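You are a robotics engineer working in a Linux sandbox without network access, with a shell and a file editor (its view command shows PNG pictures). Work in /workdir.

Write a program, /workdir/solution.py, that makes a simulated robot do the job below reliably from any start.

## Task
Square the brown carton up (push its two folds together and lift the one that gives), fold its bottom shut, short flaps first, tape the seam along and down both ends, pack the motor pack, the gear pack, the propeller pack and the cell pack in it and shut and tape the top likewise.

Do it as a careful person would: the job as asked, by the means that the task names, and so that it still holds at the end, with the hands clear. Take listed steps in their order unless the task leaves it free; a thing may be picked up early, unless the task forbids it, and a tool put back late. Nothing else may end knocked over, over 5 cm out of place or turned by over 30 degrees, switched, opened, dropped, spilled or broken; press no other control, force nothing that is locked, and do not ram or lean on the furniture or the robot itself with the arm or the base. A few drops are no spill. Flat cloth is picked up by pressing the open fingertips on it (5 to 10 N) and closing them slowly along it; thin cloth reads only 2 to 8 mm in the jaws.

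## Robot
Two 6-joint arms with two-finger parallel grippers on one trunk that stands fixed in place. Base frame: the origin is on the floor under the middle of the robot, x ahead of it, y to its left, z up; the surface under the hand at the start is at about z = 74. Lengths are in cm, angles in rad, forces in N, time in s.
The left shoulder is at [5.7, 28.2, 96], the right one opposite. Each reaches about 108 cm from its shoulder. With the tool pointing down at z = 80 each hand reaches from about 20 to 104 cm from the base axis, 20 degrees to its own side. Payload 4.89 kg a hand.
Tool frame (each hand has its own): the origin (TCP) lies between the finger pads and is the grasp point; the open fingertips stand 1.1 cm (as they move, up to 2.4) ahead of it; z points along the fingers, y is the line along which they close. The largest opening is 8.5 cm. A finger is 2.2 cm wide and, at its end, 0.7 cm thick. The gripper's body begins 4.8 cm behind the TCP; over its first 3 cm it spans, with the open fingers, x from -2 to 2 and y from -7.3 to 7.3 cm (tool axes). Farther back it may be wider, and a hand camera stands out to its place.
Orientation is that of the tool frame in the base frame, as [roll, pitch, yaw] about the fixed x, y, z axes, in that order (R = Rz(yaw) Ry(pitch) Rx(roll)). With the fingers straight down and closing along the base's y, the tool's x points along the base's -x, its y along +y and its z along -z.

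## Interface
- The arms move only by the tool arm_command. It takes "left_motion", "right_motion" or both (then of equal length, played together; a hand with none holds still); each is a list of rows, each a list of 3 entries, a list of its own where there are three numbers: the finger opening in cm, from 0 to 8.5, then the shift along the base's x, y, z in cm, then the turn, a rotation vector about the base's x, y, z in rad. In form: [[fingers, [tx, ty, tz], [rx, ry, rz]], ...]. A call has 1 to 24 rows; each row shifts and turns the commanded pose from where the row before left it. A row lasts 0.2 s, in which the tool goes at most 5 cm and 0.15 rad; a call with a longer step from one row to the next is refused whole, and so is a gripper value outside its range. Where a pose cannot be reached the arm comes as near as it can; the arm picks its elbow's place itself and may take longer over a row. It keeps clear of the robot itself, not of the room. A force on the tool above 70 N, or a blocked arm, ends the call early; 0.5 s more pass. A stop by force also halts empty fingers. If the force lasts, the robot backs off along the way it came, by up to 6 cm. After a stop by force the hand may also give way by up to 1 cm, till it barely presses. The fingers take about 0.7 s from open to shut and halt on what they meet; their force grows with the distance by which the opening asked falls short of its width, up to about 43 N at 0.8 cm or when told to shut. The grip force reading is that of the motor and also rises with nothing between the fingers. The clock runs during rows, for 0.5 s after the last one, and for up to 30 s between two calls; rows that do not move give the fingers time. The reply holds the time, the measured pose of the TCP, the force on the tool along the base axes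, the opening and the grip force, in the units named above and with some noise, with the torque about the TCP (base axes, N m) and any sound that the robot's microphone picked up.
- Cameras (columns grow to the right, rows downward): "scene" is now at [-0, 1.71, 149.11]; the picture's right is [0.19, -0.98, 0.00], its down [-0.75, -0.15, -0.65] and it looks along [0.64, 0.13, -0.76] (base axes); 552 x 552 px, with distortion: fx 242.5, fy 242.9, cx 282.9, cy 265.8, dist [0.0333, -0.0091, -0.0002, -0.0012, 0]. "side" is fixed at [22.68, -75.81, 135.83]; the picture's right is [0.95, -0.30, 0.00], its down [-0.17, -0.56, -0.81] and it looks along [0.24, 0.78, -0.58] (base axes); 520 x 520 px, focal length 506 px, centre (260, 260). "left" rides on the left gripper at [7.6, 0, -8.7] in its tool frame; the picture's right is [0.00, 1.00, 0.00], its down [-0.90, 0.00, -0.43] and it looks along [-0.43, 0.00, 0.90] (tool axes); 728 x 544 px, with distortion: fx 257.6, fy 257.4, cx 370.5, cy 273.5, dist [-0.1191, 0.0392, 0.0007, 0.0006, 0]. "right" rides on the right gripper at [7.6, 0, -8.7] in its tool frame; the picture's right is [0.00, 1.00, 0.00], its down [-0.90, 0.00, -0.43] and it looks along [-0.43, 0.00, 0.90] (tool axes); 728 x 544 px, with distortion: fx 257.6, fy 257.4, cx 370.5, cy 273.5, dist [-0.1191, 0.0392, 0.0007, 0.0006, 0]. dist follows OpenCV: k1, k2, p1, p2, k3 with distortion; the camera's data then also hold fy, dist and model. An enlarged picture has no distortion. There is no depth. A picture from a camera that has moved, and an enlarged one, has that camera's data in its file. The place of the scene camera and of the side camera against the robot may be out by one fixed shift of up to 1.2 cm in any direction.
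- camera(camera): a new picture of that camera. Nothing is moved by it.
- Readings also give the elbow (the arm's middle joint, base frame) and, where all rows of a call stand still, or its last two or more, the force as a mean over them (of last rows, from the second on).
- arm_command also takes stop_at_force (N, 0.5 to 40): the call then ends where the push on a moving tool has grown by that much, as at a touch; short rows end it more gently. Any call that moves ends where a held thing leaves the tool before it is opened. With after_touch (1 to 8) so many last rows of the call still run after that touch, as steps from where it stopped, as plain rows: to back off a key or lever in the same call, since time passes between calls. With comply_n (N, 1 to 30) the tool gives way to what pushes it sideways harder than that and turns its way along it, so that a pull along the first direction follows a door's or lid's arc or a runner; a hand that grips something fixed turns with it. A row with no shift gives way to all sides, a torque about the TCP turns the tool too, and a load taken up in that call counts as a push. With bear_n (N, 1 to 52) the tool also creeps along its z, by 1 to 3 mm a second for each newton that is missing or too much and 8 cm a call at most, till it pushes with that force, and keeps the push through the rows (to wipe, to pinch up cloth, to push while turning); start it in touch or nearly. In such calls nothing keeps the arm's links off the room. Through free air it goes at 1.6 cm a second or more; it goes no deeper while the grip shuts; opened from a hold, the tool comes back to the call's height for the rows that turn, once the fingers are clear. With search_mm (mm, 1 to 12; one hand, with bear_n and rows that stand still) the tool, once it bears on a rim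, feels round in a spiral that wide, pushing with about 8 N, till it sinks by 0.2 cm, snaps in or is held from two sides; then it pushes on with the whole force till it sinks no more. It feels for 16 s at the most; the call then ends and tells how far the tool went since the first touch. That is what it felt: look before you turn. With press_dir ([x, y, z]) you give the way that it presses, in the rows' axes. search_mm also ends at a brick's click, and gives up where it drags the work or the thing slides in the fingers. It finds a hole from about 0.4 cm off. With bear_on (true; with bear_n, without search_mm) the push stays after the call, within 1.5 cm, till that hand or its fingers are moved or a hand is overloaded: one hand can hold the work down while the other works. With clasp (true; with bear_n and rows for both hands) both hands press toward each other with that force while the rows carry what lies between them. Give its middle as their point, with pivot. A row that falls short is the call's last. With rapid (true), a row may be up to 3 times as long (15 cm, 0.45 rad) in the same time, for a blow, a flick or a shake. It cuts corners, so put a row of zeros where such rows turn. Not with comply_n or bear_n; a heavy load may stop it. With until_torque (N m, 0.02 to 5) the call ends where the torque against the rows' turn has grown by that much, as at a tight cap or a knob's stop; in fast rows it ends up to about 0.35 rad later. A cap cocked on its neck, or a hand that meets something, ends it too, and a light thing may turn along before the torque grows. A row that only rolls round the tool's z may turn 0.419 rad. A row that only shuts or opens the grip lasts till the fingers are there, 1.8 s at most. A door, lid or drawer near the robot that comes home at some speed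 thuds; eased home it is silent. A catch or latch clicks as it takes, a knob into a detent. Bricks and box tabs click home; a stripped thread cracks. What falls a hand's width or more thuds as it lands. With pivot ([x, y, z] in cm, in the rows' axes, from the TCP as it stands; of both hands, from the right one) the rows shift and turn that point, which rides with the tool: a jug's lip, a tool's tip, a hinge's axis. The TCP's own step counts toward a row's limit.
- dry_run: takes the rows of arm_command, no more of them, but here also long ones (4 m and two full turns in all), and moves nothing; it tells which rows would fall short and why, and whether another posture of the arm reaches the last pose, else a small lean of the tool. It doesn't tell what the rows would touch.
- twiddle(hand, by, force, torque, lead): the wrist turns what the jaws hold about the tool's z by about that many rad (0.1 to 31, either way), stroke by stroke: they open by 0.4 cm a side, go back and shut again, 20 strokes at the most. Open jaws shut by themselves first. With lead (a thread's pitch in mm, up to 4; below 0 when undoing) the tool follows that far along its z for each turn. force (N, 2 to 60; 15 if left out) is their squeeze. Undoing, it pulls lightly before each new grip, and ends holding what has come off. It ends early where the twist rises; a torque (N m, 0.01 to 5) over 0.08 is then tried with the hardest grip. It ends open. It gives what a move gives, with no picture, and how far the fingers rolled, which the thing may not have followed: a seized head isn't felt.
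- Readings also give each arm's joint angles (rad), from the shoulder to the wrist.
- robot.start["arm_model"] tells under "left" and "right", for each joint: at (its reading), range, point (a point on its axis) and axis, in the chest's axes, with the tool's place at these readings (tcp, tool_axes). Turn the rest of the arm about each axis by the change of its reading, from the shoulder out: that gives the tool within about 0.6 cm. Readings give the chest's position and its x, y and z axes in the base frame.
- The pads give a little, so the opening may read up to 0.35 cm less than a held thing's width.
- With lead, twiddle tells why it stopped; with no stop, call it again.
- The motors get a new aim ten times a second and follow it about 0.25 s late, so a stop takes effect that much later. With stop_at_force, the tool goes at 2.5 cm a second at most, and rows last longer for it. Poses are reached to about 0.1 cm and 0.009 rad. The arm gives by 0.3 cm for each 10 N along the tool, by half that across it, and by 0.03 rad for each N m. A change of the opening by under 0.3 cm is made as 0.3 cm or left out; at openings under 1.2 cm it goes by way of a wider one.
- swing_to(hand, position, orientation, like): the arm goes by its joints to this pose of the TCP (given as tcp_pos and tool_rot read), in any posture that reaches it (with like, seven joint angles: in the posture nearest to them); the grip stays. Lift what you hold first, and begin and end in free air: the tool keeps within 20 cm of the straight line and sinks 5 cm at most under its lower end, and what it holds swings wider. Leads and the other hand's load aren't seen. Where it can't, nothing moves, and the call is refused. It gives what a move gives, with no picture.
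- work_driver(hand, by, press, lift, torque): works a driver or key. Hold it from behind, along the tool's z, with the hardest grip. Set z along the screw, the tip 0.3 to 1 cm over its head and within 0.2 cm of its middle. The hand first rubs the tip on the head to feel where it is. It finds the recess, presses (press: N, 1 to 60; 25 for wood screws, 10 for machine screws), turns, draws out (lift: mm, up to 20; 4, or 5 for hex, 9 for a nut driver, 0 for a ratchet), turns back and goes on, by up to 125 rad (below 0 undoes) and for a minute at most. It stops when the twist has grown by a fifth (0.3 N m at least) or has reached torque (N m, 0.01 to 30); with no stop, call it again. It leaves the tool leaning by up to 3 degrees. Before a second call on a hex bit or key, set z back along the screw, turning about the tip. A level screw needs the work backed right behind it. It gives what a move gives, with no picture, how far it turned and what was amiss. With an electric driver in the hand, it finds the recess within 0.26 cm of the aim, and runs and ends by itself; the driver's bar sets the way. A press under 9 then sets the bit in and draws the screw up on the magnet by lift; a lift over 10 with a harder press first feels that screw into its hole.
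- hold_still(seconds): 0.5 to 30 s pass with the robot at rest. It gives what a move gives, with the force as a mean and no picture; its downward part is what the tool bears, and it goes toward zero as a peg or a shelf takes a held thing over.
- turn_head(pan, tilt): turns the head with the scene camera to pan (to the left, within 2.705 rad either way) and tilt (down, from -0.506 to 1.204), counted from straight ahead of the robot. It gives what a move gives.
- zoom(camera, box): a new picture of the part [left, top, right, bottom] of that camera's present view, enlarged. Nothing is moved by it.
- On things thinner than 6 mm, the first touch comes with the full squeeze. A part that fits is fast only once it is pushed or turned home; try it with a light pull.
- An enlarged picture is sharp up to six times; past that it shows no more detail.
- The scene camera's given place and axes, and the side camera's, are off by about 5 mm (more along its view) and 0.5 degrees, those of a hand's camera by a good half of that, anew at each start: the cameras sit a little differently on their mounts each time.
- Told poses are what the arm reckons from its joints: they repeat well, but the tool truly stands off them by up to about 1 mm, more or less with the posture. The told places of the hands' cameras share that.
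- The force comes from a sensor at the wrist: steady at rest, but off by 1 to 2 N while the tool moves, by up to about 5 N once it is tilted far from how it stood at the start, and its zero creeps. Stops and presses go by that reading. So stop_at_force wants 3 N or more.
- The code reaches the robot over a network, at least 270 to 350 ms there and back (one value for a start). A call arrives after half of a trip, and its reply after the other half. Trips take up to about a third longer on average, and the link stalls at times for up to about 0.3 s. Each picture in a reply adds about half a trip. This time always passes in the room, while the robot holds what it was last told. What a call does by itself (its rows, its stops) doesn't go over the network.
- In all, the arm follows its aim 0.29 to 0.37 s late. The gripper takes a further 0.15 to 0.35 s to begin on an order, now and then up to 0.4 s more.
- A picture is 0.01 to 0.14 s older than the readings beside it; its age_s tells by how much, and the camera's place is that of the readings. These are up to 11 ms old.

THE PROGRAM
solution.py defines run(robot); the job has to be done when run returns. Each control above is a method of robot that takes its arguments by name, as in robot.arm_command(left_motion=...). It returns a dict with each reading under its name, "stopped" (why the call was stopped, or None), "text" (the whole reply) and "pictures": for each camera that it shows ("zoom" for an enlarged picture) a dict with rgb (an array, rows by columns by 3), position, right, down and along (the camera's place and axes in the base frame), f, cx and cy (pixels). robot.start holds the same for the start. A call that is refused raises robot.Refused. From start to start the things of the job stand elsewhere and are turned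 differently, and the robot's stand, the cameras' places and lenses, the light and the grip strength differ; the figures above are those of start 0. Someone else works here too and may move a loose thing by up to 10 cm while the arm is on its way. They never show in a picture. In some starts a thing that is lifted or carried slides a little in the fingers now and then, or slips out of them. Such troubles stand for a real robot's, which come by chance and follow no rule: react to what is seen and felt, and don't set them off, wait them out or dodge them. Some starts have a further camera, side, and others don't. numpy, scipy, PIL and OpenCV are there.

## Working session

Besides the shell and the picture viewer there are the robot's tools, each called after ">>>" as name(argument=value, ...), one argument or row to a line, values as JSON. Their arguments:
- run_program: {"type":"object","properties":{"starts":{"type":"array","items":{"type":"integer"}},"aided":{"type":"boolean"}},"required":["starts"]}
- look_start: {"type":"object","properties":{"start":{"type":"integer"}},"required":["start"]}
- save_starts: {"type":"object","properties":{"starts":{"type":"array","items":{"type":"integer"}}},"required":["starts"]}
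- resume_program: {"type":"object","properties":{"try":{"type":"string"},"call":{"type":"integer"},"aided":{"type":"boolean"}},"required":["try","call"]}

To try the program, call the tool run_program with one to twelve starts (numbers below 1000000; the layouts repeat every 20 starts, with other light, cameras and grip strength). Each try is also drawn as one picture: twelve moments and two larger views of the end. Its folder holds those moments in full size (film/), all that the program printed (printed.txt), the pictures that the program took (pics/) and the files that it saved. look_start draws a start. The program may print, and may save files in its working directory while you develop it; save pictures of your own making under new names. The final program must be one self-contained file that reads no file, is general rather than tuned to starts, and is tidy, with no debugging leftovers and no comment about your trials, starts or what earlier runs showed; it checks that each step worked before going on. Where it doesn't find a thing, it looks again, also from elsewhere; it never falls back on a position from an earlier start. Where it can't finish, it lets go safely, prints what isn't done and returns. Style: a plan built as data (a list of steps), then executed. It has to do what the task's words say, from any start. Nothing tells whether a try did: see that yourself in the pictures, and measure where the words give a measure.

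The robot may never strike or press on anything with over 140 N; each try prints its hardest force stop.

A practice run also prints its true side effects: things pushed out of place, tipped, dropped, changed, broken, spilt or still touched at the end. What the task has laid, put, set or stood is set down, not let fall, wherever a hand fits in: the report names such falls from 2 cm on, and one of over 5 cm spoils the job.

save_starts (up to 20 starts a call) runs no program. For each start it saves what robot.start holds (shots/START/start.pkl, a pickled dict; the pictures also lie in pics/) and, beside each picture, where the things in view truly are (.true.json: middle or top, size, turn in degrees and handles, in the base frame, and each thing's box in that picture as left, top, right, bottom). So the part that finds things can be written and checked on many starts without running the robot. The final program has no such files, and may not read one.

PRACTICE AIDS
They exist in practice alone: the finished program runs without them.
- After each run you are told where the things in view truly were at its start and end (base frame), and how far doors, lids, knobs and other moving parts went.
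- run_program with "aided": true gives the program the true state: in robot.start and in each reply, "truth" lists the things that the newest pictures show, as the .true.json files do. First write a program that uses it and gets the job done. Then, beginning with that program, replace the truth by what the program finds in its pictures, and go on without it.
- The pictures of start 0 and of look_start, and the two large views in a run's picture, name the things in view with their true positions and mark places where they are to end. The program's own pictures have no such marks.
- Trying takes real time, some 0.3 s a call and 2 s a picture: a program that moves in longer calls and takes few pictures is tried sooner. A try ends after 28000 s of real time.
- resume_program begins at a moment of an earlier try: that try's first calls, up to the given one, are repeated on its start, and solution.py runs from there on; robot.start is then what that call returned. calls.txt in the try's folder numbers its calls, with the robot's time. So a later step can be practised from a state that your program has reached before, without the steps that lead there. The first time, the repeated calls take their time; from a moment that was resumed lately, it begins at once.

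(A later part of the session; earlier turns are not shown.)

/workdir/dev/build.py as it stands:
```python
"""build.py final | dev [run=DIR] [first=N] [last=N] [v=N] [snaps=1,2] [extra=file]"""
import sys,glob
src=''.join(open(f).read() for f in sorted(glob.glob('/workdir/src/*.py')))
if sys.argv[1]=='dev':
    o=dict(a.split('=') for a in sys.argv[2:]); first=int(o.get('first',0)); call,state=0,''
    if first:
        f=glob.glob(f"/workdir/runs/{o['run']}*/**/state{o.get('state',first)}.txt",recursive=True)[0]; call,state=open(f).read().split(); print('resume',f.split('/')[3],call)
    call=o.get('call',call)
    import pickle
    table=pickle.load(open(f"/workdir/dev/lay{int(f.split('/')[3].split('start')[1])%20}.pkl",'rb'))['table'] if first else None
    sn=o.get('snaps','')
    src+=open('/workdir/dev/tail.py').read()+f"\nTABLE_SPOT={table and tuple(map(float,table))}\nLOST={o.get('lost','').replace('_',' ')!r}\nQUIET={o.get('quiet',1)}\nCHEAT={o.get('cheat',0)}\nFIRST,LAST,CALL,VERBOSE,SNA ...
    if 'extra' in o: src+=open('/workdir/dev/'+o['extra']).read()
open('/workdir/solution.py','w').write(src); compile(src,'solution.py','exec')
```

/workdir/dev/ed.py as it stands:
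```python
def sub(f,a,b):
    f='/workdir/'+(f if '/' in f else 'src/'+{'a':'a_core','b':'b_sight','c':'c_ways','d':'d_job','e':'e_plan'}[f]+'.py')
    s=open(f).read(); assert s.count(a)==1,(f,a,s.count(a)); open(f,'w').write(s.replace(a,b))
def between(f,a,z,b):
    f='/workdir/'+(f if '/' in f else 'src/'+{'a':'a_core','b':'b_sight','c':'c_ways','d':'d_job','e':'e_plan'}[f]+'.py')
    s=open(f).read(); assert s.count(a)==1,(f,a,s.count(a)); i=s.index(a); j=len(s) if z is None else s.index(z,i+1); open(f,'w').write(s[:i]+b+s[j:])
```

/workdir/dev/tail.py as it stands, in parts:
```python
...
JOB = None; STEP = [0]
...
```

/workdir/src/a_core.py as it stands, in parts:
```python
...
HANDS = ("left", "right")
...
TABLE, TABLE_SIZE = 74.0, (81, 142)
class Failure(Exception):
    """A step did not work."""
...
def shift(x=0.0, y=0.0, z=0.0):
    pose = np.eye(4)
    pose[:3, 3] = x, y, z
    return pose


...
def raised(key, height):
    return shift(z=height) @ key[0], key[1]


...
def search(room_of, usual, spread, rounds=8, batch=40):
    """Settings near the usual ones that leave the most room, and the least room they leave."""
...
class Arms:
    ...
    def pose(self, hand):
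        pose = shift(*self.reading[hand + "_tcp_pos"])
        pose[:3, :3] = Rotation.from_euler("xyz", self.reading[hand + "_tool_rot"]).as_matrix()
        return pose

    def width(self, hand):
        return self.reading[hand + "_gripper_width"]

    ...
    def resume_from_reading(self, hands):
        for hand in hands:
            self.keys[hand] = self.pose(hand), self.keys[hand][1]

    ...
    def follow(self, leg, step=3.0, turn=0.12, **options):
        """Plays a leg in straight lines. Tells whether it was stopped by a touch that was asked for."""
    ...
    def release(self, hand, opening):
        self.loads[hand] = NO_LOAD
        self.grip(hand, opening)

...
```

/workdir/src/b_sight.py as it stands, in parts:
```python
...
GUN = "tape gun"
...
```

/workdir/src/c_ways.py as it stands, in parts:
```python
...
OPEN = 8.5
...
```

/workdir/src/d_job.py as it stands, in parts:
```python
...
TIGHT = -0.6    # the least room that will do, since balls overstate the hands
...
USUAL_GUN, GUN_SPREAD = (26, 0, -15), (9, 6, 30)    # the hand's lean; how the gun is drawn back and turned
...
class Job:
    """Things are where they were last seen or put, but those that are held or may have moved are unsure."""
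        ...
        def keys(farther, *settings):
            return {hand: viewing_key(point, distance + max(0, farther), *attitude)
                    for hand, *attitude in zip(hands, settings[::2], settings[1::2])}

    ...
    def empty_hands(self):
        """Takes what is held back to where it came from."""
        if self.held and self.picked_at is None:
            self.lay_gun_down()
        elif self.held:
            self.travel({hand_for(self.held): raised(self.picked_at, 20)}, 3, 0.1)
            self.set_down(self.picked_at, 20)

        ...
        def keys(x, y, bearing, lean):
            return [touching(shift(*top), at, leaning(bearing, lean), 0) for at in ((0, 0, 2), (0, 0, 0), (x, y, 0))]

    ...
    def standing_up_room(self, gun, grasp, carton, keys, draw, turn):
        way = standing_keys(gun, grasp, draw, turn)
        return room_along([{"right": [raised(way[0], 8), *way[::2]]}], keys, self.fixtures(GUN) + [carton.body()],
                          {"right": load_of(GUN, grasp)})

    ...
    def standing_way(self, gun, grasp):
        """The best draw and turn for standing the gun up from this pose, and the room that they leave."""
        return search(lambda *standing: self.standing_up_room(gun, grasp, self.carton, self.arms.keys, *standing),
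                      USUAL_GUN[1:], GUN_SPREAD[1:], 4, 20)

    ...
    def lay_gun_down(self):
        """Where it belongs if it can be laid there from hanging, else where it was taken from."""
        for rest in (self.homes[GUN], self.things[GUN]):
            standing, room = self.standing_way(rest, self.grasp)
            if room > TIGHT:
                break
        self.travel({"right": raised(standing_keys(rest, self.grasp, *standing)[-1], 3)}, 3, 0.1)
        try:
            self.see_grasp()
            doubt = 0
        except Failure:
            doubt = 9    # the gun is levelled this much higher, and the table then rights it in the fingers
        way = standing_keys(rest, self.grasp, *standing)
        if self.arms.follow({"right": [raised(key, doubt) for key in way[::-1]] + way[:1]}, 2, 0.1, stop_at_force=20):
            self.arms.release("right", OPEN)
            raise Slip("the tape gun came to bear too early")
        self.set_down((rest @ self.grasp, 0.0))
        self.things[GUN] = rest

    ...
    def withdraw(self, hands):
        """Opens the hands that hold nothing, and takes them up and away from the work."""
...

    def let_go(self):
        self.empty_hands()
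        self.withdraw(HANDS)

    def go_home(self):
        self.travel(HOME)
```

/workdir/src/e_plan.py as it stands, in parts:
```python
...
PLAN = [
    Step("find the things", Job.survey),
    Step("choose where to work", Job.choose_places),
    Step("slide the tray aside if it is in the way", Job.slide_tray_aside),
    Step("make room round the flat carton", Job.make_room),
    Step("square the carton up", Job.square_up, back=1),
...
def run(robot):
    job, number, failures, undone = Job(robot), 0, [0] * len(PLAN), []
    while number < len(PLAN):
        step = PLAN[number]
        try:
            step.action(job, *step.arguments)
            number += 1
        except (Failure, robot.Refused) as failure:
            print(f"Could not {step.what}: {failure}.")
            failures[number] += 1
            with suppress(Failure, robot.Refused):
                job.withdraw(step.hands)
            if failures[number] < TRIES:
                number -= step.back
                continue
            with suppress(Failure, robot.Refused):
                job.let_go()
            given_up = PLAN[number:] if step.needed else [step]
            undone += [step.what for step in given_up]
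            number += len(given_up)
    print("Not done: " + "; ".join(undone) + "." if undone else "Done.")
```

```bash
cd /workdir && python3 - <<'EOF'
exec(open('/workdir/dev/ed.py').read())
sub('d','''        """Where it belongs if it can be laid there from hanging, else where it was taken from."""
        for rest in (self.homes[GUN], self.things[GUN]):
            standing, room = self.standing_way(rest, self.grasp)
            if room > TIGHT:
                break
''','''        """Where it belongs if it can be laid there from hanging, else where it was taken from or just beside that."""
        def room_of(x, y, *standing):
            return self.standing_up_room(shift(x, y) @ rest, self.grasp, self.carton, self.arms.keys, *standing)

        for rest in (self.homes[GUN], self.things[GUN]):
            standing, room = self.standing_way(rest, self.grasp)
            if room > TIGHT:
                break
        else:
            (x, y, *standing), _ = search(room_of, (0, 0, *USUAL_GUN[1:]), (1.5, 1.5, *GUN_SPREAD[1:]))
            rest = shift(x, y) @ rest
''')
sub('d','''    def let_go(self):
        self.empty_hands()
        self.withdraw(HANDS)
''','''    def let_go(self):
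        """What cannot be taken back to its place is lowered where it is, as far as it goes."""
        arms = self.arms
        with suppress(Failure):
            self.empty_hands()
        for hand in filter(arms.holds, HANDS):
            with suppress(Failure):
                arms.follow({hand: [raised(arms.keys[hand], TABLE - arms.pose(hand)[2, 3])]}, 0.45, stop_at_force=8)
            arms.release(hand, min(OPEN, arms.width(hand) + 1))
        self.withdraw(HANDS)
''')
sub('e','[0] * len(PLAN), []','[0] * len(PLAN), set()')
sub('e','''            step.action(job, *step.arguments)
''','''            step.action(job, *step.arguments)
            undone.discard(step)
''')
sub('e','''            undone += [step.what for step in given_up]
''','''            undone.update(given_up)
''')
sub('e','''"; ".join(undone) + "."''','''"; ".join(step.what for step in PLAN if step in undone) + "."''')
EOF
grep -n "def holds" -A4 src/a_core.py; grep -n "def resume_from_reading" -A6 src/a_core.py
cat > dev/fresh.py <<'EOF'

_run0 = _run
def _run(robot):
    JOB.arms.resume_from_reading(HANDS)
    print('lean', np.degrees(np.arccos(-JOB.grasp[2, 2])))
    _run0(robot)
EOF
python3 dev/build.py dev run=094_start400 first=39 call=365 extra=fresh.py v=1 quiet=0
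```

```text
322:    def holds(self, hand):
323-        return len(self.loads[hand]) > 0
324-
325-    def take(self, reading):
326-        self.reading = reading
331:    def resume_from_reading(self, hands):
332-        for hand in hands:
333-            self.keys[hand] = self.pose(hand), self.keys[hand][1]
334-
335-    def rows_for(self, leg, step, turn):
336-        """The leg cut into keys that lie at most a step and a turn apart."""
337-        rows, last = {hand: [] for hand in leg}, {hand: self.keys[hand] for hand in leg}
resume 094_start400 362
```

>>> resume_program(
  try="093_start400",
  call=365,
)

```text
start 400: the program ran to its end; ended at 935 s after 20 calls; force stops 0; side effects: none; picture: runs/097_start400/film.png
truly, at the start (base frame, cm): brown carton middle [42.0, -12.7, 74.2], turned -119.0 degrees; motor pack middle [53.4, 13.5, 75.9], turned 118.0 degrees; brown carton inside top [38.5, -10.8, 81.8], turned -119.0 degrees; gear pack middle [61.4, 17.7, 75.7], turned 118.0 degrees; propeller pack middle [47.8, 24.1, 75.6], turned 118.0 degrees; cell pack middle [55.8, 28.3, 76.0], turned 118.0 degrees; carton leaflet middle [76.3, -17.8, 87.3], turned -92.0 degrees; packing tray middle [54.6, 20.9, 74.7], turned 28.0 degrees; brown carton left top flap middle [50.4, -13.9, 74.8], turned to 0.0 degrees (shut 90.0, open 0.0); brown carton front top flap middle [49.3, -16.7, 74.2], turned to 0.0 degrees (shut 90.0, open 0.0); brown carton left wall middle [43.4, -10.1, 74.8], turned to 2.0 degrees (shut 90.0, open 0.0); brown carton back top flap middle [42.1, -29.9, 75.1], turned to 0.0 degrees (shut 90.0, open 0.0); blue tape gun middle [44.4, -49.2, 76.9], turned -9.0 degrees; brown carton back wall middle [34.7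, -25.8, 75.1], turned to 178.0 degrees (shut 90.0, open 0.0); brown carton left bottom flap middle [36.5, -6.2, 74.8], turned to 0.0 degrees (shut 90.0, open 0.0)
truly, at the end (base frame, cm): brown carton middle [49.3, -19.7, 78.7], turned -111.0 degrees; motor pack middle [43.6, -13.2, 76.2], turned 70.0 degrees; brown carton inside top [42.1, -17.0, 74.8], turned -111.0 degrees; gear pack middle [40.3, -21.9, 76.0], turned 69.0 degrees; propeller pack middle [43.6, -13.2, 78.9], turned 70.0 degrees; cell pack middle [40.2, -22.0, 78.9], turned 69.0 degrees; blue tape gun middle [46.6, -50.6, 76.9], turned -10.0 degrees; brown carton right top flap middle [39.4, -23.7, 82.9], turned to 89.9 degrees (shut 90.0, open 0.0)
truly, parts that move: brown carton left top flap turns from 90 (shut) to 0 (open) degrees: 0 at the start, 0 to 92 on the way, 89.9 at the end; brown carton front top flap turns from 90 (shut) to 0 (open) degrees: 0 at the start, -14.5 to 90.3 on the way, 90.2 at the end; brown carton left wall turns from 90 (shut) to 0 (open) degrees: 2 at the start, 2 to 135 on the way, 87.5 at the end; brown carton back top flap turns from 90 (shut) to 0 (open) degrees: 0 at the start, 0 to 90.3 on the way, 90.3 at the end; brown carton back wall turns from 90 (shut) to 0 (open) degrees: 178 at the start, 45 to 178 on the way, 92.5 at the end; brown carton left bottom flap turns from 90 (shut) to 0 (open) degrees: 0 at the start, 0 to 91.6 on the way, 89.7 at the end; brown carton back bottom flap turns from 90 (shut) to 0 (open) degrees: 0 at the start, -14.3 to 90.3 on the way, 90 at the end; brown carton front bottom flap turns from 90 (shut) to 0 (open) degrees: 0 at the start, 0 to 90.3 on the way, 90 at the end
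lean 9.349999999999996
#39 put the tape gun back after the top @365 873s
  367 grasp slide 0.3 turn 4.2 fit 0.75 err 
  LAST  366 874s travel:445 r1 l[-0.3 -1.1 -0.4] R[0.3 4.3 -5.0]w2.20
  LAST  368 884s lay_gun_down:1998 r19 l[-0.7 -0.5 -0.5] R[-0.8 -1.1 -3.7]w2.20
  LAST  369 886s set_down:tape gun r8 l[-0.7 -0.8 0.1] R[-0.5 -0.9 -4.1]w2.20
  LAST put_gun_back:2006 empty_hands:1607 lay_gun_down:2001 set_down:1594 follow:384
  LAST left_joint angles: [1.136, 0.325, 0.0, 1.96, 2.829, 2.035, 0.641] | right_joint angles: [-0.761, 0.171, 0.0, 2.782, 3.149, 1.44, -0.583] | right hand out of reach, approached as far as the arm can: row 2 (row 2: the arm would meet the robot's body; short by 0.3 cm and 0.0 rad) | right joints allow a turn about the tool's z of: [0.0, -2.443]
  371 snap 
Could not put the tape gun back after the top: the right hand fell short of its way.
#39 put the tape gun back after the top @372 889s
  search standing_way [  0. -15.] room -1.4 at 1
  search standing_way [  0. -15.] room -1.4 at 1
  374 grasp slide 0.0 turn 1.5 fit 0.77 err 
  376 908s set_down:tape gun r8 l[-0.7 -0.7 0.3] R[-1.2 -1.7 -2.2]w2.20 STOP row 5 (right hand): the force on the tool changed
  379 see_thing tape gun [36.7 -50.7 -9.8] fit 0.48
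#40 check the top's tape @379 912s
  382 carton 3,4 moved [-0.1 0.1 -0.7] fit 0.36
  384 carton 3,4 moved [-0.9 0.0 -0.7] fit 0.35
#41 slide the tray back if it was moved @384 928s
#42 take the hands clear @384 928s
Done.
END @385 935s
```

```bash
cd /workdir && cat dev/fresh.py > dev/fresh2.py && cat >> dev/fresh2.py <<'EOF'
def _never(self): raise Failure("made to fail")
Job.lay_gun_down = _never
EOF
python3 dev/build.py dev run=094_start400 first=39 call=365 extra=fresh2.py v=0 quiet=0
```

```text
resume 094_start400 362
```

>>> resume_program(
  try="093_start400",
  call=365,
)

```text
start 400: the program ran to its end; ended at 943 s after 24 calls; force stops 0; side effects: none; picture: runs/098_start400/film.png
truly, at the start (base frame, cm): brown carton middle [42.0, -12.7, 74.2], turned -119.0 degrees; motor pack middle [53.4, 13.5, 75.9], turned 118.0 degrees; brown carton inside top [38.5, -10.8, 81.8], turned -119.0 degrees; gear pack middle [61.4, 17.7, 75.7], turned 118.0 degrees; propeller pack middle [47.8, 24.1, 75.6], turned 118.0 degrees; cell pack middle [55.8, 28.3, 76.0], turned 118.0 degrees; carton leaflet middle [76.3, -17.8, 87.3], turned -92.0 degrees; packing tray middle [54.6, 20.9, 74.7], turned 28.0 degrees; brown carton left top flap middle [50.4, -13.9, 74.8], turned to 0.0 degrees (shut 90.0, open 0.0); brown carton front top flap middle [49.3, -16.7, 74.2], turned to 0.0 degrees (shut 90.0, open 0.0); brown carton left wall middle [43.4, -10.1, 74.8], turned to 2.0 degrees (shut 90.0, open 0.0); brown carton back top flap middle [42.1, -29.9, 75.1], turned to 0.0 degrees (shut 90.0, open 0.0); blue tape gun middle [44.4, -49.2, 76.9], turned -9.0 degrees; brown carton back wall middle [34.7, -25.8, 75.1], turned to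 178.0 degrees (shut 90.0, open 0.0); brown carton left bottom flap middle [36.5, -6.2, 74.8], turned to 0.0 degrees (shut 90.0, open 0.0)
truly, at the end (base frame, cm): brown carton middle [49.3, -19.7, 78.7], turned -111.0 degrees; blue tape gun middle [39.9, -44.4, 78.9], turned -59.0 degrees; brown carton right top flap middle [39.4, -23.7, 82.9], turned to 89.9 degrees (shut 90.0, open 0.0)
truly, parts that move: brown carton left top flap turns from 90 (shut) to 0 (open) degrees: 0 at the start, 0 to 89.9 on the way, 89.9 at the end; brown carton front top flap turns from 90 (shut) to 0 (open) degrees: 0 at the start, 0 to 90.2 on the way, 90.2 at the end; brown carton left wall turns from 90 (shut) to 0 (open) degrees: 2 at the start, 2 to 87.5 on the way, 87.5 at the end; brown carton back top flap turns from 90 (shut) to 0 (open) degrees: 0 at the start, 0 to 90.3 on the way, 90.3 at the end; brown carton back wall turns from 90 (shut) to 0 (open) degrees: 178 at the start, 92.5 to 178 on the way, 92.5 at the end; brown carton left bottom flap turns from 90 (shut) to 0 (open) degrees: 0 at the start, 0 to 0 on the way, 0 at the end; brown carton right top flap turns from 90 (shut) to 0 (open) degrees: 89.9 at the start, 89.9 to 89.9 on the way, 89.9 at the end; brown carton right wall turns from 90 (shut) to 0 (open) degrees: 87.5 at the start, 87.5 to 87.5 on the way, 87.5 at the end
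lean 9.349999999999996
#39 put the tape gun back after the top @365 873s
Could not put the tape gun back after the top: made to fail.
#39 put the tape gun back after the top @366 875s
Could not put the tape gun back after the top: made to fail.
#39 put the tape gun back after the top @367 877s
Could not put the tape gun back after the top: made to fail.
#39 put the tape gun back after the top @368 879s
Could not put the tape gun back after the top: made to fail.
#39 put the tape gun back after the top @369 880s
Could not put the tape gun back after the top: made to fail.
  380 carton 3,4 moved [-0.5 0.1 -1.5] fit 0.34
  384 carton 3,4 moved [-0.5 0.0 -1.5] fit 0.26
  384 carton 3,4 moved [-0.5 0.0 -1.5] fit 0.26
#40 check the top's tape @384 922s
  386 carton 3,4 moved [0.7 0.1 1.0] fit 0.40
  388 carton 3,4 moved [-0.3 -0.0 1.0] fit 0.33
#41 slide the tray back if it was moved @388 936s
#42 take the hands clear @388 936s
Not done: put the tape gun back after the top.
END @389 943s
```

```bash
cd /workdir && python3 dev/build.py final && cp solution.py backup/solution_099.py && cp -r src backup/src_099 && md5sum solution.py && awk 'length>120' solution.py | wc -l && tail -26 solution.py
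```

```text
2777fb807d04f20af0c5efb160027fc4  solution.py
0
]
TRIES = 5


def run(robot):
    job, number, failures, undone = Job(robot), 0, [0] * len(PLAN), set()
    while number < len(PLAN):
        step = PLAN[number]
        try:
            step.action(job, *step.arguments)
            undone.discard(step)
            number += 1
        except (Failure, robot.Refused) as failure:
            print(f"Could not {step.what}: {failure}.")
            failures[number] += 1
            with suppress(Failure, robot.Refused):
                job.withdraw(step.hands)
            if failures[number] < TRIES:
                number -= step.back
                continue
            with suppress(Failure, robot.Refused):
                job.let_go()
            given_up = PLAN[number:] if step.needed else [step]
            undone.update(given_up)
            number += len(given_up)
    print("Not done: " + "; ".join(step.what for step in PLAN if step in undone) + "." if undone else "Done.")
```

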